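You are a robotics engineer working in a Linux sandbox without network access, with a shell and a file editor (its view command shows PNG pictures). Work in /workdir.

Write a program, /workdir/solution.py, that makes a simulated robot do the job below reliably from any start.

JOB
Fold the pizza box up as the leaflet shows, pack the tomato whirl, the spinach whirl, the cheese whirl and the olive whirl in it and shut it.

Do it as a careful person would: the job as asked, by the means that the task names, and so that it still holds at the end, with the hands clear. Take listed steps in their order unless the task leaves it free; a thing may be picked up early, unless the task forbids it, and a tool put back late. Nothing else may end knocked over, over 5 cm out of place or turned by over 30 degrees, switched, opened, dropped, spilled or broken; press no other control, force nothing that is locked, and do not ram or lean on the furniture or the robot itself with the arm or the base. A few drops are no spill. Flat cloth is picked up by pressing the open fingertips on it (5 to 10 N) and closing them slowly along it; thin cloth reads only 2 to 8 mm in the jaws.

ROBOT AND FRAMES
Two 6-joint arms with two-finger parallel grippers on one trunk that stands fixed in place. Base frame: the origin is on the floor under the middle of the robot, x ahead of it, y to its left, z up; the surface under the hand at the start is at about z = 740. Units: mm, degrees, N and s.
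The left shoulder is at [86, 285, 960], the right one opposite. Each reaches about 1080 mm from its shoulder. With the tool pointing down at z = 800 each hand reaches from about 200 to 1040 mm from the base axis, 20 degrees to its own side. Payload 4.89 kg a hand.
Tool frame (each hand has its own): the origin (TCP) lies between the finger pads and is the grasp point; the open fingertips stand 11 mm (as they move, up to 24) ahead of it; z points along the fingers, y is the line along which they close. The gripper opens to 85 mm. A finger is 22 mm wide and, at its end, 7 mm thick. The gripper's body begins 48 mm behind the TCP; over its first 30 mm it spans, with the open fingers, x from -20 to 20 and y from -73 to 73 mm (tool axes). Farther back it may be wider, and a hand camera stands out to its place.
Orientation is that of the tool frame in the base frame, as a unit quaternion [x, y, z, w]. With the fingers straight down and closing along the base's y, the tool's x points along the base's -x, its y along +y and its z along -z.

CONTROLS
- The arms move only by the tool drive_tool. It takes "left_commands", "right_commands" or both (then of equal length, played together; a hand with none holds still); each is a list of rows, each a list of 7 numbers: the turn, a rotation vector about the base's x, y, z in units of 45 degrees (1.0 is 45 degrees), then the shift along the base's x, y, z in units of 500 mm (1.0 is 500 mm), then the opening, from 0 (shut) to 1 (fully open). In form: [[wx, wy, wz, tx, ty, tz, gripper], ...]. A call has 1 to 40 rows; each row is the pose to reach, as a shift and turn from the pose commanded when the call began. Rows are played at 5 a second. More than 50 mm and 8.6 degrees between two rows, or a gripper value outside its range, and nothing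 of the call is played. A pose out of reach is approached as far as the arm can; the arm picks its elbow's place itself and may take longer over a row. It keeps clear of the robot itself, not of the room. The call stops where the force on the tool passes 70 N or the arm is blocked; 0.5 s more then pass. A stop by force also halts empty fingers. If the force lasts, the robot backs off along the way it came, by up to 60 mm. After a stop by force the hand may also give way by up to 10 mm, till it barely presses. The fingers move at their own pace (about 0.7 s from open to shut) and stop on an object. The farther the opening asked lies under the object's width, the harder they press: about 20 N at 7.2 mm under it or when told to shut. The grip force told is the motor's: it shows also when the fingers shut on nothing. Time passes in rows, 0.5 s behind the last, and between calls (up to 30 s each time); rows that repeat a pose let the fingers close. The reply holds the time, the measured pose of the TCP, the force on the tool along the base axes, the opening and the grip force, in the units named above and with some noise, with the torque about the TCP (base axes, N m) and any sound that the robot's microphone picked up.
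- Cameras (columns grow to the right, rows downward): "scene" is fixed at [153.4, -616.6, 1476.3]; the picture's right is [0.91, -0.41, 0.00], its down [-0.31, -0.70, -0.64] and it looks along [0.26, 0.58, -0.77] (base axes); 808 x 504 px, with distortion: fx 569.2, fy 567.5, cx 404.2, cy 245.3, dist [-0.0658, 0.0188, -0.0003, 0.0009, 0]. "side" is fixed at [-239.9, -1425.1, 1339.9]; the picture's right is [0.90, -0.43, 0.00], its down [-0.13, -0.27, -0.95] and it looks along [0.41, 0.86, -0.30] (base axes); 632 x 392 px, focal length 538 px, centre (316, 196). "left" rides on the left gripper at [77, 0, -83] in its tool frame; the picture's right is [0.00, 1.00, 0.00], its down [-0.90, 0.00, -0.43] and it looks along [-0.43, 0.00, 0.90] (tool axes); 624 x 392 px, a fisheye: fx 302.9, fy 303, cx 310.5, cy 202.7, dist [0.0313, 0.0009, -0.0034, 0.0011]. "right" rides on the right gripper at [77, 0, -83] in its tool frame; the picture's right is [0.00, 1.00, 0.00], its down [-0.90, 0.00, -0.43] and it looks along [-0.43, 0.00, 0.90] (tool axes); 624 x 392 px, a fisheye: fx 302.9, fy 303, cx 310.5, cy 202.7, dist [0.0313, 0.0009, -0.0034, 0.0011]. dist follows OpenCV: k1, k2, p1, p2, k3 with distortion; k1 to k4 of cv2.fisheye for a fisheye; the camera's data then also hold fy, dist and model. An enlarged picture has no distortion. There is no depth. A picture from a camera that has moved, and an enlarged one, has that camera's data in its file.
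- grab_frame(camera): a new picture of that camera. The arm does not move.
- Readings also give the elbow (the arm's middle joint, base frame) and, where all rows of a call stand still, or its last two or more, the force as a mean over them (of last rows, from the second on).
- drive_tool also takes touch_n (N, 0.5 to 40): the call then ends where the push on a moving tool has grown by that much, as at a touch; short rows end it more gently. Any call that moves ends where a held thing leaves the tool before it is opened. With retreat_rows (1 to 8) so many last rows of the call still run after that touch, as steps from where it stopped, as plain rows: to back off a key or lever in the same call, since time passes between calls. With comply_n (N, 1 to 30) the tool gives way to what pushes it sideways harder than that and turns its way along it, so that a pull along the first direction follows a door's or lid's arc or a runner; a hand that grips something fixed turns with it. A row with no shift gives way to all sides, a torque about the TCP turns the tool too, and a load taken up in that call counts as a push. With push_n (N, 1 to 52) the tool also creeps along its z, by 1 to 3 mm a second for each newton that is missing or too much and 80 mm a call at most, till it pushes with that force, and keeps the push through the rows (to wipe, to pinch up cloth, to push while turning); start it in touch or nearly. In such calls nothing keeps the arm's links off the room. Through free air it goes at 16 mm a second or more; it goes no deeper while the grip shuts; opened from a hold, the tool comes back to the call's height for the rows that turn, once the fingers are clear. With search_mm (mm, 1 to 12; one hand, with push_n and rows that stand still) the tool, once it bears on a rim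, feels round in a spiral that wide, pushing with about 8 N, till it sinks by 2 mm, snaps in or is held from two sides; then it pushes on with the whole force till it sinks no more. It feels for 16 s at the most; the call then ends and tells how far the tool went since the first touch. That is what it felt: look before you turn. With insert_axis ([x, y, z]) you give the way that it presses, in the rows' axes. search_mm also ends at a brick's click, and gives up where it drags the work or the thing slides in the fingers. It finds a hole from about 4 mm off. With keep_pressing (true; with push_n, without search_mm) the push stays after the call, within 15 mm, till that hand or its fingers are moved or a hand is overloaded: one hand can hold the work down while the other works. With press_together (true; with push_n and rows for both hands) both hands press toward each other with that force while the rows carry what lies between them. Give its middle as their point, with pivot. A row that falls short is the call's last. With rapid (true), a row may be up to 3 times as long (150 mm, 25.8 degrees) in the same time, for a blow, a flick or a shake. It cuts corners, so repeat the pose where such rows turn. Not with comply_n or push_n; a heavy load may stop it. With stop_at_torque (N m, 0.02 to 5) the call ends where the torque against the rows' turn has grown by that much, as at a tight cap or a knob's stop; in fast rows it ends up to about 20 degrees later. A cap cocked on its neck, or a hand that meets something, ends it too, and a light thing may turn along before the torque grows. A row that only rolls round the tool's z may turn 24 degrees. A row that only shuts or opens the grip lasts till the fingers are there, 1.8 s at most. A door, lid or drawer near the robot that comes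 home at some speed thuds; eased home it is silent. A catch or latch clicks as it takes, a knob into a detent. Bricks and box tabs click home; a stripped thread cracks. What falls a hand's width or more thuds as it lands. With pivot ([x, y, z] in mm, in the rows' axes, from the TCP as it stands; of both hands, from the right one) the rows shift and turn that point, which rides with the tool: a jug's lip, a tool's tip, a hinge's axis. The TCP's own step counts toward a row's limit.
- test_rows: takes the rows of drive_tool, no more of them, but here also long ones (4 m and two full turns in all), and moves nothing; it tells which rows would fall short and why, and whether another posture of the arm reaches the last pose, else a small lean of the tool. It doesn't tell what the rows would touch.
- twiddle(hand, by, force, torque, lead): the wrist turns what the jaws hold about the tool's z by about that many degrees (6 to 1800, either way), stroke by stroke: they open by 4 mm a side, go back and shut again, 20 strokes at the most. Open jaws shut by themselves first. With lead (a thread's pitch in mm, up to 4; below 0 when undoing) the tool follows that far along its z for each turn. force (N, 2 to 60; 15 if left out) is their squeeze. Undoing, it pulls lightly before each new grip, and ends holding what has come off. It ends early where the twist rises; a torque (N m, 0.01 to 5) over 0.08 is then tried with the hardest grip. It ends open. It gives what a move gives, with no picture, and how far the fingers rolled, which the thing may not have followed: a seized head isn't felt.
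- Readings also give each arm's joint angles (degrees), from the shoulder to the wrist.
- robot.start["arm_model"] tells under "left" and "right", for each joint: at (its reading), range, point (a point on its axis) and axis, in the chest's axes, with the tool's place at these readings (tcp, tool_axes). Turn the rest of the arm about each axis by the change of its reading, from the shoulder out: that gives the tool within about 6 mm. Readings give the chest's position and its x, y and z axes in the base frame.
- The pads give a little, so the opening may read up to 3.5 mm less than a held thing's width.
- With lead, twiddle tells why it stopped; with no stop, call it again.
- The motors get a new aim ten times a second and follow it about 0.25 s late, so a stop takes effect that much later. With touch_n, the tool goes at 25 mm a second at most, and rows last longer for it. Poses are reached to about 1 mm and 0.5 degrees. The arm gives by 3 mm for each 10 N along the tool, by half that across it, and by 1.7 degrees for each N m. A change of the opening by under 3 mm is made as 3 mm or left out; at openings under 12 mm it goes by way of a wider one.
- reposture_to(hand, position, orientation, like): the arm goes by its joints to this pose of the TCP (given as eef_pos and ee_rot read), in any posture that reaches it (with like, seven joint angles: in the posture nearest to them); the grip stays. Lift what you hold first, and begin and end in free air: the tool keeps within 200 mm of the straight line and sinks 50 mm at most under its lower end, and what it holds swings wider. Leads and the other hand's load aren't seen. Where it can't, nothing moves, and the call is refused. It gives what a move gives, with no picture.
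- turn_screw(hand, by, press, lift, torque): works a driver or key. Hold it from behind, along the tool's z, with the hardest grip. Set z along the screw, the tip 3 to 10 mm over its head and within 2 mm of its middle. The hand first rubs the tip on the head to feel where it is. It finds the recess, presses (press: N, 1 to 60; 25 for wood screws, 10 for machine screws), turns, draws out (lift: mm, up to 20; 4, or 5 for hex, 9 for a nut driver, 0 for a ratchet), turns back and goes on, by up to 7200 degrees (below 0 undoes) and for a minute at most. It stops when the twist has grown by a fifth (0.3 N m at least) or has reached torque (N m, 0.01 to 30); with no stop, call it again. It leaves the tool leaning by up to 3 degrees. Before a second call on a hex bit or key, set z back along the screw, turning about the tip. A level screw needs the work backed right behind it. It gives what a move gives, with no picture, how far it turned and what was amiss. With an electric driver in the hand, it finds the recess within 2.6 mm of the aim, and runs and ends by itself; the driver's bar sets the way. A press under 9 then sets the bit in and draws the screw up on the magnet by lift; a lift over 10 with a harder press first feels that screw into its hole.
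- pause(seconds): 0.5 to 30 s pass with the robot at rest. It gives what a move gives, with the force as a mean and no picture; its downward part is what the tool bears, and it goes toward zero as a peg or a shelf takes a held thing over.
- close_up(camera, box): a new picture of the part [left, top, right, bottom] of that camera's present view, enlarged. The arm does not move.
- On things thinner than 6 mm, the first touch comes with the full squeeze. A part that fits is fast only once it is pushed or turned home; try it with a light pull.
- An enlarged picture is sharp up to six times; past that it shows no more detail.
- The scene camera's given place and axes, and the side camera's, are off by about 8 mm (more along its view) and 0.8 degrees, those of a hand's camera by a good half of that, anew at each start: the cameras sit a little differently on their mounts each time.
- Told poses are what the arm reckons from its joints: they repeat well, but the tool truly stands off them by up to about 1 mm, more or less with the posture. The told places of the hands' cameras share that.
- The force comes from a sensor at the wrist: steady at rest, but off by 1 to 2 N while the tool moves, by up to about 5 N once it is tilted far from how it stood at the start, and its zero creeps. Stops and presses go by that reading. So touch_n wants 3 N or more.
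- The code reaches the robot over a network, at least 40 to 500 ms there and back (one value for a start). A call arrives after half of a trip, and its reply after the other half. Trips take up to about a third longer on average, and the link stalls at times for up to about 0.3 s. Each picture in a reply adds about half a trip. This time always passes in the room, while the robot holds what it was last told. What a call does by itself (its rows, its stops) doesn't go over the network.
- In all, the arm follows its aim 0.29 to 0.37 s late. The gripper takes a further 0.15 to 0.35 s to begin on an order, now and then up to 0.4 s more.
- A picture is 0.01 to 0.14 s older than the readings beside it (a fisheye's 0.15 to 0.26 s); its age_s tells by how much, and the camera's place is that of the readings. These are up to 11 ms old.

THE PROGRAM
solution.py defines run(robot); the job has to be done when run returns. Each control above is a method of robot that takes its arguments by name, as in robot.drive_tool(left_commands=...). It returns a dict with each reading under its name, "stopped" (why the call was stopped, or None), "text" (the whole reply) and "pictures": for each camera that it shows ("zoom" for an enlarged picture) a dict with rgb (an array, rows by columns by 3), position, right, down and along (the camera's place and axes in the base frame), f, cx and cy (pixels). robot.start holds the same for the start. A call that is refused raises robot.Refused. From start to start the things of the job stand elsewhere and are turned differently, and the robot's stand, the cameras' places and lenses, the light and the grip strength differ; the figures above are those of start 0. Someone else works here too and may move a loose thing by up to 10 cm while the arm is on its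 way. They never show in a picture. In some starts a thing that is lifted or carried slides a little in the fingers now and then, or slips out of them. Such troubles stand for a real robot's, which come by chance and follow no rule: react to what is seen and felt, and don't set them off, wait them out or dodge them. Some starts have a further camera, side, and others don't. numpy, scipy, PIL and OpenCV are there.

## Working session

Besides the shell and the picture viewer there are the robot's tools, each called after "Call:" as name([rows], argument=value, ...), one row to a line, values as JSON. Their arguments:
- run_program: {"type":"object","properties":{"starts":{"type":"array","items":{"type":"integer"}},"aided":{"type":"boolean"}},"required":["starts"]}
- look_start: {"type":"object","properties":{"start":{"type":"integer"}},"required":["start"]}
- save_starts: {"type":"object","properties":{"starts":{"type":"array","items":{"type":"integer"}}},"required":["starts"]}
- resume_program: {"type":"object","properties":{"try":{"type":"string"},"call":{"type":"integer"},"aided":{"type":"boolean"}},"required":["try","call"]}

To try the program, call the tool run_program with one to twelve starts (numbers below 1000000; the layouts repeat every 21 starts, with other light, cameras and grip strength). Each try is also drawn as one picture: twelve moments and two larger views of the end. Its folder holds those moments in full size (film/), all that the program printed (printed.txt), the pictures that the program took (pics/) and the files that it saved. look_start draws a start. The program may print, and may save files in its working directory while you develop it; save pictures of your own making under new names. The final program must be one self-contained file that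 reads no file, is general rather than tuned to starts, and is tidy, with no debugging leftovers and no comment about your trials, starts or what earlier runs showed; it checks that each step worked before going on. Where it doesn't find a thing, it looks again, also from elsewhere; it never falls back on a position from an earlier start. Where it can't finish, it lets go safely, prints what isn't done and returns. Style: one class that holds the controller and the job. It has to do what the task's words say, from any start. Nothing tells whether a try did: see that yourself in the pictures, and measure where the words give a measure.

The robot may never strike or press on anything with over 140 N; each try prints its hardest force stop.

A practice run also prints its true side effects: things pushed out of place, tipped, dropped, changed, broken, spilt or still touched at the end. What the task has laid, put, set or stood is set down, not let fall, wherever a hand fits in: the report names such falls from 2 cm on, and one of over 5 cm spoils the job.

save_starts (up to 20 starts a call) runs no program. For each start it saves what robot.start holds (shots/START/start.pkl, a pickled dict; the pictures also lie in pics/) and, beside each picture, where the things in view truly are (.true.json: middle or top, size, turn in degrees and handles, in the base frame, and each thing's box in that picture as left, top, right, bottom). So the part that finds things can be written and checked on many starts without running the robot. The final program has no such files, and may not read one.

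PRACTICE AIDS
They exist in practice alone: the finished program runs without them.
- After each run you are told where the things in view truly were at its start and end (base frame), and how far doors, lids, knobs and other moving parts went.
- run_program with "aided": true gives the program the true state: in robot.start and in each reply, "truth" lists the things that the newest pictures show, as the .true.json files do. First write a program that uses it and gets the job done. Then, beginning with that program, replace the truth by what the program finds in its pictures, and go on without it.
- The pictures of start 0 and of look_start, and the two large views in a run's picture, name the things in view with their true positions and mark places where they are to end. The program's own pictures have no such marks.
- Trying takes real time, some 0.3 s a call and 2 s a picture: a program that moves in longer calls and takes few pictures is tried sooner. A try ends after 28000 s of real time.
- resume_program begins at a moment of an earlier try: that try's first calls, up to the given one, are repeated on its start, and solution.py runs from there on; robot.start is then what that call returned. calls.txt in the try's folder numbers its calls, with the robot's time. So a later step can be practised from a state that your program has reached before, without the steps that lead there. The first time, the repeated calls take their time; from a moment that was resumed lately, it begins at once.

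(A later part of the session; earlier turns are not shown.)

```bash
cd /workdir; ls -R runs | head -80; cat runs/003_start0/calls.txt; python3 -c "
import json,glob,pickle
for s in range(21):
    T={}
    for f in glob.glob(f'shots/{s}/pics/*.true.json'):
        for t in json.load(open(f))['things']: T[t['name']]=t
    st=pickle.load(open(f'shots/{s}/start.pkl','rb'))
    b=T['pizza box']; c=T.get('cooling board',{}); l=T.get('box leaflet',{})
    print(s,'box',b['centre'],b['size'],b['yaw'],'board',c.get('centre'),c.get('yaw'),'leaf',l.get('centre'),l.get('yaw'), 'wh',[T[n]['centre'][:2] for n in T if 'whirl' in n], T['tomato whirl']['size'] if 'tomato whirl' in T else None,len(st['pictures']))
allT={}
for s in range(21):
    for f in glob.glob(f'shots/{s}/pics/*.true.json'):
        for t in json.load(open(f))['things']: allT.setdefault(t['name'],(s,t))
for n,v in allT.items(): print(v)
"
```

```text
runs:
003_start0

runs/003_start0:
calls.txt
film
film.png
pics
printed.txt
solution.py

runs/003_start0/film:
00_0s.png
01_0s.png
02_0s.png
03_3s.png
04_3s.png
05_3s.png
06_3s.png
07_3s.png
08_3s.png
09_3s.png
10_3s.png
11_3s.png

runs/003_start0/pics:
000_left.json
000_left.png
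000_right.json
000_right.png
000_scene.json
000_scene.png
000_side.json
000_side.png
002_right.json
002_right.png
003_zoom.json
003_zoom.png
004_zoom.json
004_zoom.png
005_zoom.json
005_zoom.png
006_zoom.json
006_zoom.png
007_zoom.json
007_zoom.png
008_zoom.json
008_zoom.png
009_zoom.json
009_zoom.png
010_zoom.json
010_zoom.png
011_zoom.json
011_zoom.png
012_scene.json
012_scene.png
1 1.7 s reposture_to
2 1.7 s grab_frame
3 1.8 s close_up
4 1.9 s close_up
5 2.0 s close_up
6 2.1 s close_up
7 2.2 s close_up
8 2.3 s close_up
9 2.4 s close_up
10 2.5 s close_up
11 2.6 s close_up
12 2.6 s grab_frame
0 box [422.0, -52.0, 741.0] [163.0, 173.0, 3.0] 170.0 board [525.0, 234.0, 745.0] -112.0 leaf [753.0, 12.0, 873.0] -91.0 wh [[551.0, 178.0], [583.0, 257.0], [468.0, 212.0], [500.0, 291.0]] [54.0, 54.0, 23.0] 4
1 box [536.0, -57.0, 741.0] [163.0, 173.0, 3.0] -174.0 board None None leaf [815.0, -86.0, 873.0] -79.0 wh [[639.0, 231.0], [643.0, 317.0], [549.0, 236.0], [553.0, 322.0]] [54.0, 54.0, 23.0] 4
2 box [733.0, 12.0, 741.0] [163.0, 173.0, 3.0] -168.0 board [801.0, 373.0, 745.0] 30.0 leaf None None wh [[816.0, 433.0], [742.0, 391.0], [861.0, 355.0], [786.0, 313.0]] [54.0, 54.0, 23.0] 4
3 box [777.0, -61.0, 741.0] [163.0, 173.0, 3.0] 178.0 board [773.0, 349.0, 745.0] 106.0 leaf None None wh [[718.0, 378.0], [742.0, 295.0], [805.0, 403.0], [829.0, 321.0]] [54.0, 54.0, 23.0] 4
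4 box [592.0, -2.0, 741.0] [163.0, 173.0, 3.0] -164.0 board None None leaf None None wh [[687.0, 440.0], [657.0, 360.0], [772.0, 408.0], [741.0, 328.0]] [54.0, 54.0, 23.0] 4
5 box [621.0, -59.0, 741.0] [163.0, 173.0, 3.0] 176.0 board [638.0, 340.0, 745.0] 125.0 leaf None None wh [[577.0, 349.0], [626.0, 279.0], [651.0, 401.0], [700.0, 330.0]] [54.0, 54.0, 23.0] 4
6 box [736.0, -52.0, 741.0] [163.0, 173.0, 3.0] -170.0 board None None leaf None None wh [[765.0, 239.0], [750.0, 324.0], [676.0, 224.0], [662.0, 308.0]] [54.0, 54.0, 23.0] 4
7 box [703.0, -394.0, 741.0] [163.0, 173.0, 3.0] 155.0 board None None leaf None None wh [[935.0, -159.0], [915.0, -75.0], [847.0, -180.0], [827.0, -96.0]] [54.0, 54.0, 23.0] 4
8 box [749.0, 106.0, 741.0] [163.0, 173.0, 3.0] 176.0 board None None leaf None None wh [[823.0, 564.0], [739.0, 548.0], [839.0, 475.0], [755.0, 460.0]] [54.0, 54.0, 23.0] 4
9 box [653.0, -74.0, 741.0] [163.0, 173.0, 3.0] -147.0 board [724.0, 334.0, 745.0] -145.0 leaf None None wh [[715.0, 273.0], [785.0, 322.0], [663.0, 347.0], [733.0, 396.0]] [54.0, 54.0, 23.0] 4
10 box [784.0, -76.0, 741.0] [163.0, 173.0, 3.0] 178.0 board [662.0, 248.0, 745.0] 76.0 leaf None None wh [[630.0, 301.0], [608.0, 217.0], [717.0, 278.0], [695.0, 195.0]] [54.0, 54.0, 23.0] 4
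11 box [622.0, -404.0, 741.0] [163.0, 173.0, 3.0] 131.0 board None None leaf None None wh [[823.0, -160.0], [904.0, -190.0], [854.0, -76.0], [935.0, -105.0]] [54.0, 54.0, 23.0] 4
12 box [721.0, -32.0, 741.0] [163.0, 173.0, 3.0] -155.0 board None None leaf None None wh [[914.0, 277.0], [881.0, 356.0], [831.0, 242.0], [798.0, 322.0]] [54.0, 54.0, 23.0] 4
13 box [784.0, 66.0, 741.0] [163.0, 173.0, 3.0] -178.0 board [733.0, 411.0, 745.0] -64.0 leaf None None wh [[792.0, 393.0], [754.0, 470.0], [712.0, 353.0], [673.0, 430.0]] [54.0, 54.0, 23.0] 4
14 box [681.0, -12.0, 741.0] [163.0, 173.0, 3.0] 151.0 board None None leaf None None wh [[730.0, 374.0], [654.0, 335.0], [771.0, 293.0], [694.0, 255.0]] [54.0, 54.0, 23.0] 4
15 box [842.0, -36.0, 741.0] [163.0, 173.0, 3.0] 178.0 board [828.0, 281.0, 745.0] 32.0 leaf None None wh [[840.0, 342.0], [767.0, 296.0], [888.0, 266.0], [815.0, 220.0]] [54.0, 54.0, 23.0] 4
16 box [759.0, 5.0, 741.0] [163.0, 173.0, 3.0] -175.0 board [847.0, 363.0, 745.0] -172.0 leaf None None wh [[810.0, 313.0], [895.0, 325.0], [798.0, 402.0], [883.0, 414.0]] [54.0, 54.0, 23.0] 4
17 box [837.0, -73.0, 741.0] [163.0, 173.0, 3.0] 138.0 board [709.0, 200.0, 745.0] -2.0 leaf None None wh [[753.0, 244.0], [667.0, 246.0], [751.0, 154.0], [665.0, 156.0]] [54.0, 54.0, 23.0] 4
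18 box [809.0, 62.0, 741.0] [163.0, 173.0, 3.0] 166.0 board None None leaf None None wh [[979.0, 296.0], [988.0, 382.0], [889.0, 306.0], [899.0, 392.0]] [54.0, 54.0, 23.0] 4
19 box [761.0, 21.0, 741.0] [163.0, 173.0, 3.0] 161.0 board None None leaf None None wh [[832.0, 294.0], [901.0, 346.0], [778.0, 366.0], [846.0, 418.0]] [54.0, 54.0, 23.0] 4
20 box [801.0, 52.0, 741.0] [163.0, 173.0, 3.0] 167.0 board [675.0, 340.0, 745.0] 32.0 leaf None None wh [[688.0, 401.0], [614.0, 356.0], [735.0, 324.0], [662.0, 279.0]] [54.0, 54.0, 23.0] 4
(0, {'name': 'pizza box', 'centre': [422.0, -52.0, 741.0], 'size': [163.0, 173.0, 3.0], 'yaw': 170.0, 'tilt': 0, 'foot_top_z': [740.0, 743.0], 'box': [284, 223, 351, 249]})
(0, {'name': 'tomato whirl', 'centre': [551.0, 178.0, 761.0], 'size': [54.0, 54.0, 23.0], 'yaw': -112.0, 'tilt': 0, 'foot_top_z': [750.0, 773.0], 'box': [313, 198, 328, 207]})
(0, {'name': 'pizza box inside', 'top': [422.0, -54.0, 743.0], 'size': [136.0, 136.0], 'yaw': 170.0})
(0, {'name': 'spinach whirl', 'centre': [583.0, 257.0, 761.0], 'size': [54.0, 54.0, 23.0], 'yaw': -42.0, 'tilt': 0, 'foot_top_z': [750.0, 773.0], 'box': [311, 191, 326, 199]})
(0, {'name': 'cheese whirl', 'centre': [468.0, 212.0, 761.0], 'size': [54.0, 54.0, 23.0], 'yaw': 28.0, 'tilt': 0, 'foot_top_z': [750.0, 773.0], 'box': [287, 198, 303, 208]})
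(0, {'name': 'olive whirl', 'centre': [500.0, 291.0, 761.0], 'size': [54.0, 54.0, 23.0], 'yaw': 98.0, 'tilt': 0, 'foot_top_z': [750.0, 773.0], 'box': [287, 191, 301, 200]})
(0, {'name': 'cooling board', 'centre': [525.0, 234.0, 745.0], 'size': [160.0, 170.0, 10.0], 'yaw': -112.0, 'tilt': 0, 'foot_top_z': [740.0, 750.0], 'box': [283, 195, 333, 212]})
(0, {'name': 'box leaflet', 'centre': [753.0, 12.0, 873.0], 'size': [420.0, 193.0, 265.0], 'yaw': -91.0, 'tilt': 0, 'foot_top_z': [740.0, 1005.0], 'box': [342, 124, 459, 238]})
(0, {'name': 'pizza box left side', 'centre': [526.0, -71.0, 741.0], 'moves': 'turns', 'axis': [-0.18, -0.98, 0.0], 'pivot': [502.0, -67.0, 741.0], 'now': 0.0, 'shut_open': [90.0, 0.0], 'box': [334, 221, 366, 242]})
(0, {'name': 'pizza box left front ear', 'centre': [546.0, 39.0, 741.0], 'handles': [[541.0, 63.0, 741.0]], 'moves': 'turns', 'axis': [0.98, -0.18, 0.0], 'pivot': [542.0, 10.0, 741.0], 'now': -0.0, 'shut_open': [90.0, 0.0], 'box': [329, 216, 347, 223]})
(0, {'name': 'pizza box left back ear', 'centre': [506.0, -180.0, 741.0], 'handles': [[493.0, -198.0, 741.0]], 'moves': 'turns', 'axis': [-0.98, 0.18, 0.0], 'pivot': [512.0, -153.0, 741.0], 'now': 0.0, 'shut_open': [90.0, 0.0], 'box': [352, 240, 370, 249]})
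(0, {'name': 'pizza box front wall', 'centre': [442.0, 57.0, 741.0], 'moves': 'turns', 'axis': [0.98, -0.18, 0.0], 'pivot': [438.0, 33.0, 741.0], 'now': -0.0, 'shut_open': [90.0, 0.0], 'box': [280, 218, 333, 228]})
(0, {'name': 'pizza box wall top', 'centre': [447.0, 84.0, 741.0], 'moves': 'turns', 'axis': [0.98, -0.18, 0.0], 'pivot': [446.0, 80.0, 741.0], 'now': -0.0, 'shut_open': [90.0, 0.0], 'box': [281, 217, 328, 223]})
(0, {'name': 'pizza box inner wall', 'centre': [452.0, 110.0, 741.0], 'handles': [[455.0, 125.0, 741.0]], 'moves': 'turns', 'axis': [0.98, -0.18, 0.0], 'pivot': [448.0, 87.0, 741.0], 'now': 0.0, 'shut_open': [90.0, 0.0], 'box': [279, 213, 327, 222]})
(0, {'name': 'pizza box back wall', 'centre': [402.0, -161.0, 741.0], 'moves': 'turns', 'axis': [-0.98, 0.18, 0.0], 'pivot': [407.0, -138.0, 741.0], 'now': -0.0, 'shut_open': [90.0, 0.0], 'box': [297, 242, 357, 256]})
(0, {'name': 'pizza box right side', 'centre': [318.0, -33.0, 741.0], 'moves': 'turns', 'axis': [0.18, 0.98, 0.0], 'pivot': [342.0, -38.0, 741.0], 'now': 0.0, 'shut_open': [90.0, 0.0], 'box': [269, 228, 296, 251]})
(1, {'name': 'pizza box right back ear', 'centre': [444.0, -178.0, 741.0], 'handles': [[450.0, -198.0, 741.0]], 'moves': 'turns', 'axis': [-0.99, -0.11, 0.0], 'pivot': [440.0, -152.0, 741.0], 'now': 0.0, 'shut_open': [90.0, 0.0], 'box': [291, 247, 313, 256]})
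(1, {'name': 'pizza box right front ear', 'centre': [419.0, 43.0, 741.0], 'handles': [[421.0, 66.0, 741.0]], 'moves': 'turns', 'axis': [0.99, 0.11, 0.0], 'pivot': [422.0, 14.0, 741.0], 'now': -0.0, 'shut_open': [90.0, 0.0], 'box': [263, 223, 280, 231]})
(2, {'name': 'pizza box right lid wing', 'centre': [686.0, -223.0, 741.0], 'handles': [[675.0, -236.0, 741.0]], 'moves': 'turns', 'axis': [-0.21, 0.98, 0.0], 'pivot': [703.0, -216.0, 741.0], 'now': 0.0, 'shut_open': [90.0, 0.0], 'box': [466, 229, 525, 255]})
(3, {'name': 'pizza box lid', 'centre': [771.0, -277.0, 741.0], 'moves': 'turns', 'axis': [-1.0, 0.03, 0.0], 'pivot': [774.0, -196.0, 741.0], 'now': 0.0, 'shut_open': [90.0, 0.0], 'box': [341, 242, 422, 271]})
(3, {'name': 'pizza box lid flap', 'centre': [769.0, -378.0, 741.0], 'handles': [[768.0, -391.0, 741.0]], 'moves': 'turns', 'axis': [-1.0, 0.03, 0.0], 'pivot': [769.0, -359.0, 741.0], 'now': 0.0, 'shut_open': [90.0, 0.0], 'box': [376, 260, 426, 275]})
(7, {'name': 'pizza box left lid wing', 'centre': [695.0, -634.0, 741.0], 'handles': [[703.0, -649.0, 741.0]], 'moves': 'turns', 'axis': [-0.43, -0.9, 0.0], 'pivot': [680.0, -623.0, 741.0], 'now': 0.0, 'shut_open': [90.0, 0.0], 'box': [381, 242, 420, 255]})
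```

View /workdir/runs/003_start0/film.png

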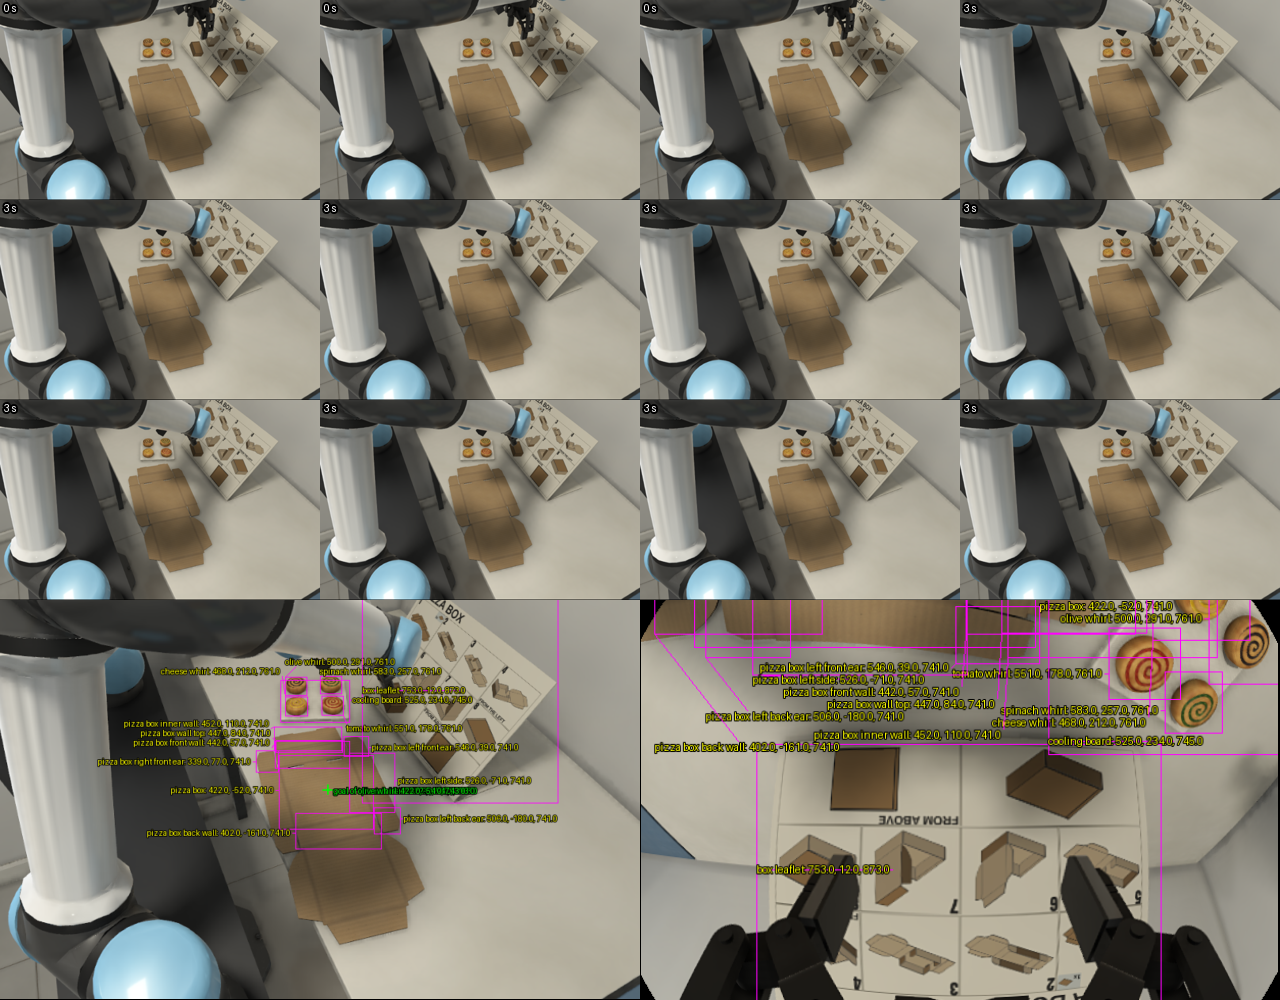

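```bash
cd /workdir; cat > solution.py <<'EOF'
import numpy as np
from scipy.spatial.transform import Rotation as R
from PIL import Image
def run(robot):
    s=robot.start
    T={t['name']:t for t in s['truth']}
    print(s['truth'])
    # leaflet in the scene picture of start 10
    for b in ([450,30,720,270],[490,40,610,140],[570,60,700,170],[465,100,585,200],[545,130,680,240],[455,145,625,265]):
        r=robot.close_up(camera='scene',box=b)
    rot=R.from_euler('y',-30,degrees=True)*R.from_quat([0,1,0,0])
    c=np.array(T['pizza box']['centre'])
    rot=R.from_euler('y',25,degrees=True)*R.from_quat([0,1,0,0])
    for dy in (60,-100,-260):
        r=robot.reposture_to(hand='right',position=[c[0]+30,c[1]+dy,900],orientation=list(rot.as_quat()))
        r=robot.grab_frame(camera='right')
        r=robot.close_up(camera='right',box=[130,20,490,300])
        print(r.get('truth'))
EOF
```

```text
(no output)
```

Call:
run_program(starts=[10], aided=true)

```text
start 10: the program crashed; ended at 2 s after 7 calls; force stops 0; side effects: none; picture: runs/004_start10/film.png
truly, at the start (base frame, mm): pizza box middle [784.0, -76.0, 741.0], turned 178.0 degrees; tomato whirl middle [630.0, 301.0, 761.0], turned 76.0 degrees; pizza box inside top [783.0, -78.0, 743.0], turned 178.0 degrees; spinach whirl middle [608.0, 217.0, 761.0], turned 146.0 degrees; cheese whirl middle [717.0, 278.0, 761.0], turned -144.0 degrees; olive whirl middle [695.0, 195.0, 761.0], turned -74.0 degrees; pizza box right back ear middle [675.0, -183.0, 741.0], turned to 0.0 degrees (shut 90.0, open 0.0); pizza box right side middle [678.0, -73.0, 741.0], turned to 0.0 degrees (shut 90.0, open 0.0); cooling board middle [662.0, 248.0, 745.0], turned 76.0 degrees; pizza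 box right lid wing middle [682.0, -292.0, 741.0], turned to 0.0 degrees (shut 90.0, open 0.0); pizza box right front ear middle [681.0, 40.0, 741.0], turned to -0.0 degrees (shut 90.0, open 0.0); pizza box back wall middle [780.0, -187.0, 741.0], turned to -0.0 degrees (shut 90.0, open 0.0); pizza box lid middle [777.0, -292.0, 741.0], turned to 0.0 degrees (shut 90.0, open 0.0); pizza box front wall middle [787.0, 35.0, 741.0], turned to -0.0 degrees (shut 90.0, open 0.0); pizza box inner wall middle [788.0, 89.0, 741.0], turned to 0.0 degrees (shut 90.0, open 0.0); pizza box wall top middle [787.0, 62.0, 741.0], turned to -0.0 degrees (shut 90.0, open 0.0)
truly, at the end (base frame, mm): pizza box middle [784.0, -76.0, 741.0], turned 178.0 degrees; tomato whirl middle [630.0, 301.0, 761.0], turned 76.0 degrees; pizza box inside top [783.0, -78.0, 743.0], turned 178.0 degrees; spinach whirl middle [608.0, 217.0, 761.0], turned 146.0 degrees; cheese whirl middle [717.0, 278.0, 761.0], turned -144.0 degrees; olive whirl middle [695.0, 195.0, 761.0], turned -74.0 degrees; pizza box right back ear middle [675.0, -183.0, 741.0], turned to 0.0 degrees (shut 90.0, open 0.0); pizza box right side middle [678.0, -73.0, 741.0], turned to 0.0 degrees (shut 90.0, open 0.0); cooling board middle [662.0, 248.0, 745.0], turned 76.0 degrees; pizza box right lid wing middle [682.0, -292.0, 741.0], turned to 0.0 degrees (shut 90.0, open 0.0); pizza box right front ear middle [681.0, 40.0, 741.0], turned to -0.0 degrees (shut 90.0, open 0.0); pizza box back wall middle [780.0, -187.0, 741.0], turned to -0.0 degrees (shut 90.0, open 0.0); pizza box lid middle [777.0, -292.0, 741.0], turned to 0.0 degrees (shut 90.0, open 0.0); pizza box front wall middle [787.0, 35.0, 741.0], turned to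 -0.0 degrees (shut 90.0, open 0.0); pizza box inner wall middle [788.0, 89.0, 741.0], turned to 0.0 degrees (shut 90.0, open 0.0); pizza box wall top middle [787.0, 62.0, 741.0], turned to -0.0 degrees (shut 90.0, open 0.0)
truly, parts that move: pizza box right back ear turns from 90 (shut) to 0 (open) degrees: 0 at the start, 0 to 0 on the way, 0 at the end; pizza box right side turns from 90 (shut) to 0 (open) degrees: 0 at the start, 0 to 0 on the way, 0 at the end; pizza box right lid wing turns from 90 (shut) to 0 (open) degrees: 0 at the start, 0 to 0 on the way, 0 at the end; pizza box right front ear turns from 90 (shut) to 0 (open) degrees: -0 at the start, -0 to -0 on the way, -0 at the end; pizza box back wall turns from 90 (shut) to 0 (open) degrees: -0 at the start, -0 to -0 on the way, -0 at the end; pizza box lid turns from 90 (shut) to 0 (open) degrees: 0 at the start, 0 to 0 on the way, 0 at the end; pizza box front wall turns from 90 (shut) to 0 (open) degrees: -0 at the start, -0 to -0 on the way, -0 at the end; pizza box inner wall turns from 90 (shut) to 0 (open) degrees: 0 at the start, 0 to 0 on the way, 0 at the end
741.0], 'handles': [[679.0, -204.0, 741.0]], 'moves': 'turns', 'axis': [-1.0, 0.03, 0.0], 'pivot': [675.0, -156.0, 741.0], 'now': 0.0, 'shut_open': [90.0, 0.0]}, {'name': 'pizza box right side', 'centre': [678.0, -73.0, 741.0], 'moves': 'turns', 'axis': [0.03, 1.0, 0.0], 'pivot': [702.0, -74.0, 741.0], 'now': 0.0, 'shut_open': [90.0, 0.0]}, {'name': 'cooling board', 'centre': [662.0, 248.0, 745.0], 'size': [160.0, 170.0, 10.0], 'yaw': 76.0, 'tilt': 0, 'foot_top_z': [740.0, 750.0]}, {'name': 'pizza box right lid wing', 'centre': [682.0, -292.0, 741.0], 'handles': [[668.0, -303.0, 741.0]], 'moves': 'turns', 'axis': [0.03, 1.0, 0.0], 'pivot':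 [701.0, -290.0, 741.0], 'now': 0.0, 'shut_open': [90.0, 0.0]}, {'name': 'pizza box right front ear', 'centre': [681.0, 40.0, 741.0], 'handles': [[686.0, 62.0, 741.0]], 'moves': 'turns', 'axis': [1.0, -0.03, 0.0], 'pivot': [680.0, 10.0, 741.0], 'now': -0.0, 'shut_open': [90.0, 0.0]}, {'name': 'pizza box back wall', 'centre': [780.0, -187.0, 741.0], 'moves': 'turns', 'axis': [-1.0, 0.03, 0.0], 'pivot': [781.0, -162.0, 741.0], 'now': -0.0, 'shut_open': [90.0, 0.0]}, {'name': 'pizza box lid', 'centre': [777.0, -292.0, 741.0], 'moves': 'turns', 'axis': [-1.0, 0.03, 0.0], 'pivot': [780.0, -210.0, 741.0], 'now': 0.0, 'shut_open': [90.0, 0.0]}, {'name': 'pizza box front wall', 'centre': [787.0, 35.0, 741.0], 'moves': 'turns', 'axis': [1.0, -0.03, 0.0], 'pivot': [786.0, 11.0, 741.0], 'now': -0.0, 'shut_open': [90.0, 0.0]}, {'name': 'pizza box inner wall', 'centre': [788.0, 89.0, 741.0], 'handles': [[789.0, 105.0, 741.0]], 'moves': 'turns', 'axis': [1.0, -0.03, 0.0], 'pivot': [787.0, 66.0, 741.0], 'now': 0.0, 'shut_open': [90.0, 0.0]}, {'name': 'pizza box wall top', 'centre': [787.0, 62.0, 741.0], 'moves': 'turns', 'axis': [1.0, -0.03, 0.0], 'pivot': [787.0, 59.0, 741.0], 'now': -0.0, 'shut_open': [90.0, 0.0]}]
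Traceback (most recent call last):
  File "solution.py", line 15, in run
    r=robot.reposture_to(hand='right',position=[c[0]+30,c[1]+dy,900],orientation=list(rot.as_quat()))
Refused: it found no way there; nothing moved
```

```bash
cd /workdir; python3 -c "
from PIL import Image
import glob
fs=sorted(glob.glob('runs/004_start10/pics/*zoom.png'))
for f in fs: print(f,Image.open(f).size)
ims=[Image.open(f).convert('RGB') for f in fs]
W=Image.new('RGB',(1620,1500))
for i,im in enumerate(ims):
    im.thumbnail((808,500)); W.paste(im,((i%2)*810,(i//2)*500))
W.save('m_leaf.png')
"
```

```text
runs/004_start10/pics/001_zoom.png (808, 507)
runs/004_start10/pics/002_zoom.png (808, 507)
runs/004_start10/pics/003_zoom.png (808, 507)
runs/004_start10/pics/004_zoom.png (808, 507)
runs/004_start10/pics/005_zoom.png (808, 507)
runs/004_start10/pics/006_zoom.png (808, 507)
```

View /workdir/m_leaf.png

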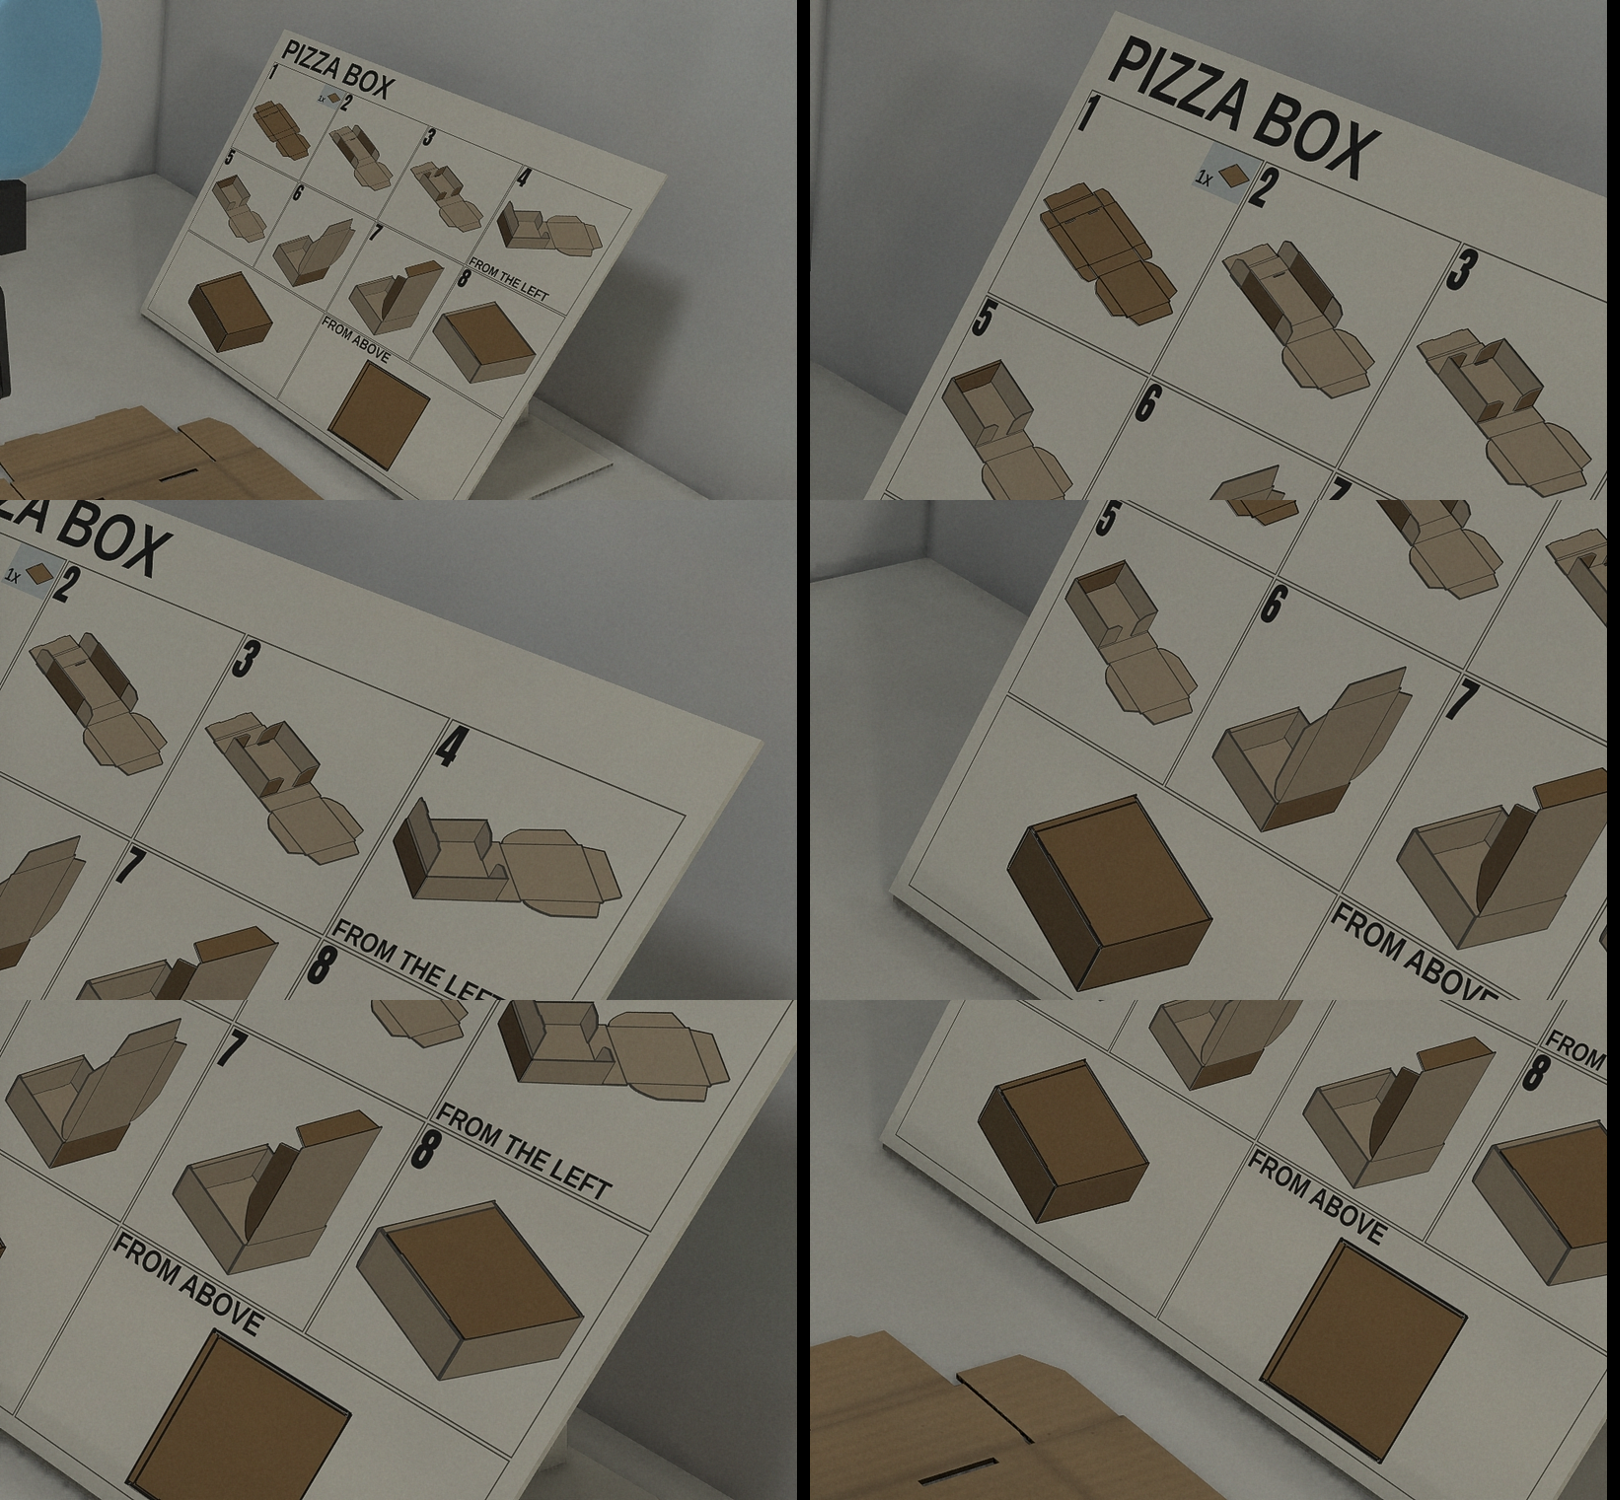

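```bash
mkdir -p /workdir/dev; cd /workdir; cat > dev/lib0.py <<'EOF'
import numpy as np, cv2, pickle, time
from scipy.spatial.transform import Rotation as Rot, Slerp
from PIL import Image
np.set_printoptions(precision=1, suppress=True, linewidth=200)
DOWN = Rot.from_quat([0, 1, 0, 0]).as_matrix()
def rx(a): return Rot.from_euler('x', a, degrees=True).as_matrix()
def ry(a): return Rot.from_euler('y', a, degrees=True).as_matrix()
def rz(a): return Rot.from_euler('z', a, degrees=True).as_matrix()
def V(*a): return np.array(a, float)

class Dev:
    def __init__(s, robot):
        s.robot = robot; s.last = robot.start; s.cmd = {}; s.grip = {}; s.T = {}
        for h in ('left', 'right'):
            s.sync(h); s.grip[h] = min(85., s.last[h + '_opening'])
        s.note(robot.start); s.n = 0
    def note(s, r):
        if 'left_eef_pos' in r: s.last = r
        for t in r.get('truth') or []: s.T[t['name'].replace('pizza box ', '')] = t
        return r
    def pose(s, h): return np.array(s.last[h + '_eef_pos'], float), Rot.from_quat(s.last[h + '_ee_rot']).as_matrix()
    def sync(s, h): s.cmd[h] = s.pose(h)
    def force(s, h): return np.array(s.last[h + '_wrist_force'])
    def frame(s):
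        b = s.T['pizza box']
        ls = [s.T[n] for n in ('front wall',) if n in s.T]
        s.o = V(b['centre'][0], b['centre'][1], 740); s.B = rz(b['yaw'] - 180)
    def W(s, p): return s.o + s.B @ np.array(p, float)
    def L(s, p): return s.B.T @ (np.array(p, float) - s.o)
    def rows(s, h, way, step, turn):
        p0, R0 = s.cmd[h]; g0 = s.grip[h]; out = []
        p, R, g = p0, R0, g0
        for w in way:
            p1 = np.array(w[0], float); R1 = R if w[1] is None else w[1]; g1 = g if len(w) < 3 or w[2] is None else w[2]
            rv = Rot.from_matrix(R1 @ R.T).as_rotvec()
            n = max(1, int(np.ceil(max(np.linalg.norm(p1 - p) / step, np.degrees(np.linalg.norm(rv)) / turn) - 1e-6)))
            for i in range(1, n + 1):
                out.append((p + (p1 - p) * i / n, Rot.from_rotvec(rv * i / n).as_matrix() @ R, g1))
            p, R, g = p1, R1, g1
        return out
    def go(s, left=None, right=None, step=40, turn=8, **kw):
        seq = {h: s.rows(h, w, step, turn) for h, w in (('left', left), ('right', right)) if w}
        n = max(len(v) for v in seq.values())
        for v in seq.values(): v += [v[-1]] * (n - len(v))
        for k in range(0, n, 40):
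            args = {}
            for h, v in seq.items():
                p0, R0 = s.cmd[h]
                args[h + '_commands'] = [[*(Rot.from_matrix(R @ R0.T).as_rotvec() / (np.pi / 4)).tolist(), *((p - p0) / 500).tolist(), float(np.clip(g / 85, 0, 1))] for p, R, g in v[k:k + 40]]
            r = s.note(s.robot.drive_tool(**args, **kw))
            for h, v in seq.items():
                e = v[k:k + 40][-1]; s.cmd[h] = e[:2]; s.grip[h] = e[2]
                if r['stopped'] or 'push_n' in kw: s.sync(h)
            if r['stopped']: print('STOPPED', r['stopped']); break
        return r
    def jump(s, h, p, R, like=None):
        kw = {} if like is None else dict(like=like)
        r = s.note(s.robot.reposture_to(hand=h, position=list(map(float, p)), orientation=Rot.from_matrix(R).as_quat().tolist(), **kw))
        s.cmd[h] = (np.array(p, float), R); return r
    def pic(s, cam, name=None, box=None):
        r = s.note(s.robot.grab_frame(camera=cam) if box is None else s.robot.close_up(camera=cam, box=[int(b) for b in box]))
        p = r['pictures']['zoom' if box is not None else cam]
        if name: Image.fromarray(p['rgb']).save(name + '.png')
        return p
    def zoom(s, cam, P, size, name=None):
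        c = s.robot.start['pictures'][cam] if cam in ('scene', 'side') and cam in s.robot.start.get('pictures', {}) else s.pic(cam)
        u = project(c, np.array([P]))[0]; w = size * c['f'] / np.linalg.norm(P - c['position']) / 2
        H, Wd = c['rgb'].shape[:2]
        return s.pic(cam, name, [max(0, u[0] - w), max(0, u[1] - w * .63), min(Wd, u[0] + w), min(H, u[1] + w * .63)])
    def ang(s, *names):
        return {n: t['now'] for n, t in s.T.items() if 'now' in t and (not names or n in names) and (names or abs(t['now']) > .4)}

def project(c, P):
    d = np.asarray(P, float) - c['position']
    x, y, z = d @ np.array(c['right']), d @ np.array(c['down']), d @ np.array(c['along'])
    k = c.get('dist'); fy = c.get('fy', c['f'])
    if c.get('model') == 'fisheye':
        r = np.hypot(x, y) + 1e-9; t = np.arctan2(r, z); t2 = t * t
        td = t * (1 + t2 * (k[0] + t2 * (k[1] + t2 * (k[2] + t2 * k[3]))))
        a, b = x / r * td, y / r * td
    else:
        a, b = x / z, y / z
        if k is not None:
            r2 = a * a + b * b; m = 1 + r2 * (k[0] + r2 * (k[1] + r2 * k[4]))
            a, b = a * m + 2 * k[2] * a * b + k[3] * (r2 + 2 * a * a), b * m + k[2] * (r2 + 2 * b * b) + 2 * k[3] * a * b
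    return np.stack([c['f'] * a + c['cx'], fy * b + c['cy']], -1)
EOF
cat > mk.sh <<'EOF'
#!/bin/bash
cat /workdir/dev/lib0.py "$@" > /workdir/solution.py
EOF
chmod +x mk.sh
cat > dev/e1.py <<'EOF'
def run(robot):
    d=Dev(robot); d.frame()
    R=d.B@ry(15)@DOWN
    for i,dy in enumerate((80,-80,-240)):
        t=time.time()
        r=d.go(right=[(d.W((20,dy,150)),R,85)])
        print(time.time()-t, list(r.keys()), list(r['pictures'].keys()))
        print(r['text'])
        d.pic('right')
        for b in ([60,20,330,200],[290,20,560,200],[60,130,330,300],[290,130,560,300]):
            d.pic('right',None,b)
    for n,t in d.T.items(): print(t)
    # look at the left fingers with the right camera
    d.go(left=[(V(520,130,880),rz(0)@DOWN,30)],right=[(V(520,-90,880),rx(60)@rz(90)@DOWN,85)])
    d.pic('right'); d.zoom('right',V(520,130,890),150)
    d.go(left=[(V(520,130,880),rz(-90)@DOWN,30)])
    d.pic('right'); d.zoom('right',V(520,130,890),150); d.zoom('right',V(520,130,940),350)
    d.go(left=[(V(520,130,880),rz(-90)@DOWN,0)]*5)
    d.zoom('right',V(520,130,890),150)
    d.go(left=[(V(520,130,880),rz(-90)@DOWN,85)]*5)
    d.zoom('right',V(520,130,920),250)
EOF
./mk.sh dev/e1.py
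```

```text
(no output)
```

Call:
run_program(starts=[1], aided=true)

```text
start 1: the program ran to its end; ended at 28 s after 34 calls; force stops 0; side effects: none; picture: runs/005_start1/film.png
truly, at the start (base frame, mm): pizza box middle [536.0, -57.0, 741.0], turned -174.0 degrees; tomato whirl middle [639.0, 231.0, 761.0], turned -93.0 degrees; pizza box inside top [536.0, -59.0, 743.0], turned -174.0 degrees; spinach whirl middle [643.0, 317.0, 761.0], turned -23.0 degrees; cheese whirl middle [549.0, 236.0, 761.0], turned 47.0 degrees; olive whirl middle [553.0, 322.0, 761.0], turned 117.0 degrees; pizza box back wall middle [548.0, -167.0, 741.0], turned to -0.0 degrees (shut 90.0, open 0.0); pizza box left side middle [641.0, -46.0, 741.0], turned to 0.0 degrees (shut 90.0, open 0.0); pizza box left back ear middle [653.0, -155.0, 741.0], turned to 0.0 degrees (shut 90.0, open 0.0); pizza box right side middle [431.0, -69.0, 741.0], turned to 0.0 degrees (shut 90.0, open 0.0); pizza box front wall middle [524.0, 53.0, 741.0], turned to -0.0 degrees (shut 90.0, open 0.0); pizza box right back ear middle [444.0, -178.0, 741.0], turned to 0.0 degrees (shut 90.0, open 0.0); pizza box wall top middle [521.0, 80.0, 741.0], turned to -0.0 degrees (shut 90.0, open 0.0); pizza box left front ear middle [629.0, 66.0, 741.0], turned to -0.0 degrees (shut 90.0, open 0.0); box leaflet middle [815.0, -86.0, 873.0], turned -79.0 degrees; pizza box right front ear middle [419.0, 43.0, 741.0], turned to -0.0 degrees (shut 90.0, open 0.0)
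truly, at the end (base frame, mm): pizza box middle [536.0, -57.0, 741.0], turned -174.0 degrees; tomato whirl middle [639.0, 231.0, 761.0], turned -93.0 degrees; pizza box inside top [536.0, -59.0, 743.0], turned -174.0 degrees; spinach whirl middle [643.0, 317.0, 761.0], turned -23.0 degrees; cheese whirl middle [549.0, 236.0, 761.0], turned 47.0 degrees; olive whirl middle [553.0, 322.0, 761.0], turned 117.0 degrees; pizza box inner wall middle [518.0, 107.0, 741.0], turned to 0.0 degrees (shut 90.0, open 0.0); pizza box wall top middle [521.0, 80.0, 741.0], turned to -0.0 degrees (shut 90.0, open 0.0); pizza box front wall middle [524.0, 53.0, 741.0], turned to -0.0 degrees (shut 90.0, open 0.0); pizza box back wall middle [548.0, -167.0, 741.0], turned to -0.0 degrees (shut 90.0, open 0.0); pizza box right side middle [431.0, -69.0, 741.0], turned to 0.0 degrees (shut 90.0, open 0.0); pizza box right back ear middle [444.0, -178.0, 741.0], turned to 0.0 degrees (shut 90.0, open 0.0); pizza box left front ear middle [629.0, 66.0, 741.0], turned to -0.0 degrees (shut 90.0, open 0.0); pizza box left side middle [641.0, -46.0, 741.0], turned to 0.0 degrees (shut 90.0, open 0.0); pizza box right front ear middle [419.0, 43.0, 741.0], turned to -0.0 degrees (shut 90.0, open 0.0); pizza box left back ear middle [653.0, -155.0, 741.0], turned to 0.0 degrees (shut 90.0, open 0.0)
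truly, parts that move: pizza box back wall turns from 90 (shut) to 0 (open) degrees: -0 at the start, -0 to -0 on the way, -0 at the end; pizza box left side turns from 90 (shut) to 0 (open) degrees: 0 at the start, 0 to 0 on the way, 0 at the end; pizza box left back ear turns from 90 (shut) to 0 (open) degrees: 0 at the start, 0 to 0 on the way, 0 at the end; pizza box right side turns from 90 (shut) to 0 (open) degrees: 0 at the start, 0 to 0 on the way, 0 at the end; pizza box front wall turns from 90 (shut) to 0 (open) degrees: -0 at the start, -0 to -0 on the way, -0 at the end; pizza box right back ear turns from 90 (shut) to 0 (open) degrees: 0 at the start, 0 to 0 on the way, 0 at the end; pizza box wall top turns from 90 (shut) to 0 (open) degrees: -0 at the start, -0 to -0 on the way, -0 at the end; pizza box left front ear turns from 90 (shut) to 0 (open) degrees: -0 at the start, -0 to -0 on the way, -0 at the end
99, -0.11, 0.0], 'pivot': [651.0, -128.0, 741.0], 'now': 0.0, 'shut_open': [90.0, 0.0]}
{'name': 'pizza box right side', 'centre': [431.0, -69.0, 741.0], 'moves': 'turns', 'axis': [-0.11, 0.99, 0.0], 'pivot': [455.0, -66.0, 741.0], 'now': 0.0, 'shut_open': [90.0, 0.0]}
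{'name': 'pizza box front wall', 'centre': [524.0, 53.0, 741.0], 'moves': 'turns', 'axis': [0.99, 0.11, 0.0], 'pivot': [527.0, 29.0, 741.0], 'now': -0.0, 'shut_open': [90.0, 0.0]}
{'name': 'pizza box right back ear', 'centre': [444.0, -178.0, 741.0], 'handles': [[450.0, -198.0, 741.0]], 'moves': 'turns', 'axis': [-0.99, -0.11, 0.0], 'pivot': [440.0, -152.0, 741.0], 'now': 0.0, 'shut_open': [90.0, 0.0]}
{'name': 'pizza box wall top', 'centre': [521.0, 80.0, 741.0], 'moves': 'turns', 'axis': [0.99, 0.11, 0.0], 'pivot': [522.0, 77.0, 741.0], 'now': -0.0, 'shut_open': [90.0, 0.0]}
{'name': 'pizza box left front ear', 'centre': [629.0, 66.0, 741.0], 'handles': [[617.0, 88.0, 741.0]], 'moves': 'turns', 'axis': [0.99, 0.11, 0.0], 'pivot': [633.0, 37.0, 741.0], 'now': -0.0, 'shut_open': [90.0, 0.0]}
{'name': 'box leaflet', 'centre': [815.0, -86.0, 873.0], 'size': [420.0, 193.0, 265.0], 'yaw': -79.0, 'tilt': 0, 'foot_top_z': [740.0, 1005.0]}
{'name': 'pizza box right front ear', 'centre': [419.0, 43.0, 741.0], 'handles': [[421.0, 66.0, 741.0]], 'moves': 'turns', 'axis': [0.99, 0.11, 0.0], 'pivot': [422.0, 14.0, 741.0], 'now': -0.0, 'shut_open': [90.0, 0.0]}
{'name': 'pizza box inner wall', 'centre': [518.0, 107.0, 741.0], 'handles': [[517.0, 122.0, 741.0]], 'moves': 'turns', 'axis': [0.99, 0.11, 0.0], 'pivot': [521.0, 83.0, 741.0], 'now': 0.0, 'shut_open': [90.0, 0.0]}
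{'name': 'pizza box lid', 'centre': [560.0, -272.0, 741.0], 'moves': 'turns', 'axis': [-0.99, -0.11, 0.0], 'pivot': [551.0, -191.0, 741.0], 'now': 0.0, 'shut_open': [90.0, 0.0]}
{'name': 'pizza box left lid wing', 'centre': [655.0, -265.0, 741.0], 'handles': [[670.0, -274.0, 741.0]], 'moves': 'turns', 'axis': [0.11, -0.99, 0.0], 'pivot': [637.0, -264.0, 741.0], 'now': 0.0, 'shut_open': [90.0, 0.0]}
{'name': 'pizza box right lid wing', 'centre': [465.0, -286.0, 741.0], 'handles': [[453.0, -298.0, 741.0]], 'moves': 'turns', 'axis': [-0.11, 0.99, 0.0], 'pivot': [483.0, -281.0, 741.0], 'now': 0.0, 'shut_open': [90.0, 0.0]}
{'name': 'pizza box lid flap', 'centre': [571.0, -373.0, 741.0], 'handles': [[572.0, -385.0, 741.0]], 'moves': 'turns', 'axis': [-0.99, -0.11, 0.0], 'pivot': [569.0, -353.0, 741.0], 'now': 0.0, 'shut_open': [90.0, 0.0]}
```

```bash
cd /workdir; head -30 runs/005_start1/printed.txt | cut -c1-600; ls runs/005_start1/pics | grep png | tr '\n' ' '; cat runs/005_start1/pics/003_zoom.json; cat > dev/mont.py <<'EOF'
import sys,glob
from PIL import Image, ImageDraw
def mont(fs,out,cols=2,w=800):
    ims=[Image.open(f).convert('RGB') for f in fs]
    h=max(int(im.size[1]*w/im.size[0]) for im in ims)
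    rows=(len(ims)+cols-1)//cols
    W=Image.new('RGB',(cols*w,rows*h))
    for i,(im,f) in enumerate(zip(ims,fs)):
        im=im.resize((w,int(im.size[1]*w/im.size[0])),Image.LANCZOS)
        ImageDraw.Draw(im).text((3,3),f.split('/')[-1],fill=(255,255,0))
        W.paste(im,((i%cols)*w,(i//cols)*h))
    W.save(out)
if __name__=='__main__':
    cols,w=int(sys.argv[1]),int(sys.argv[2]); mont(sys.argv[3:],'/workdir/m.png',cols,w)
EOF
python3 dev/mont.py 2 624 $(ls runs/005_start1/pics/*zoom.png | tail -6)
```

```text
1.975456714630127 ['stopped', 'text', 'time_s', 'left_eef_pos', 'left_ee_rot', 'left_wrist_force', 'left_ft_torque', 'left_opening', 'left_grip_force', 'left_joint angles', 'left_elbow', 'right_eef_pos', 'right_ee_rot', 'right_wrist_force', 'right_ft_torque', 'right_opening', 'right_grip_force', 'right_joint angles', 'right_elbow', "right joints allow a turn about the tool's z of", 'chest position', 'chest axes', 'truth', 'pictures'] []
time_s: 1.6
left_eef_pos: [442.1, 344.5, 1075.5]
left_ee_rot: [0.0, 1.0, 0.0, 0.0]
left_wrist_force: [0.0, 0.1, 0.2]
left_ft_torque: [0.0, 0.02, -0.03]
left_opening: 85.1
left_grip_force: 0.1
left_joint angles: [-8.9, -16.8, 0.0, 114.0, 97.2, 90.0, -8.9]
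left_elbow: [-60.9, 394.1, 1366.9]
right_eef_pos: [547.2, 24.8, 889.7]
right_ee_rot: [-0.05, 0.99, -0.007, -0.13]
right_wrist_force: [-0.3, 0.6, 0.3]
right_ft_torque: [-0.1, -0.06, 0.02]
right_opening: 85.1
right_grip_force: 0.0
right_joint angles: [28.5, 35.0, 0.0, 79.2, 100.2, 84.4, 22.0]
right_elbow: [270.9, -297.1, 1308.1]
right joints allow a turn about the tool's z of: [150.0, -190.0]
chest position: [-0.1, 0.2, 960.0]
chest axes: [[1.0, 0.0001, 0.0], [-0.0001, 1.0, -0.0001], [0.0, 0.0001, 1.0]]
2.0542445182800293 ['stopped', 'text', 'time_s', 'left_eef_pos', 'left_ee_rot', 'left_wrist_force', 'left_ft_torque', 'left_opening', 'left_grip_force', 'left_joint angles', 'left_elbow', 'right_eef_pos', 'right_ee_rot', 'right_wrist_force', 'right_ft_torque', 'right_opening', 'right_grip_force', 'right_joint angles', 'right_elbow', "right joints allow a turn about the tool's z of", 'chest position', 'chest axes', 'truth', 'pictures'] []
time_s: 5.2
left_eef_pos: [442.2, 344.1, 1075.5]
left_ee_rot: [0.001, 1.0, 0.0, 0.0]
left_wrist_force: [0.1, 0.1, 0.2]
left_ft_torque: [-0.01, 0.03, -0.03]
left_opening: 85.1
left_grip_force: 0.0
left_joint angles: [-8.9, -16.8, 0.0, 114.0, 97.2, 90.0, -8.9]
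000_left.png 000_right.png 000_scene.png 000_side.png 002_right.png 003_zoom.png 004_zoom.png 005_zoom.png 006_zoom.png 009_right.png 010_zoom.png 011_zoom.png 012_zoom.png 013_zoom.png 015_right.png 016_zoom.png 017_zoom.png 018_zoom.png 019_zoom.png 022_right.png 023_right.png 024_zoom.png 027_right.png 028_right.png 029_zoom.png 030_right.png 031_zoom.png 033_right.png 034_zoom.png 037_right.png 038_zoom.png {"position": [494.8, 19.8, 989.5], "right": [-0.0999, 0.995, -0.0017], "down": [0.9781, 0.0985, 0.1832], "along": [0.1824, 0.0166, -0.9831], "f": 474.8, "cx": 589.4, "cy": 528.9, "age_s": 0.198}
```

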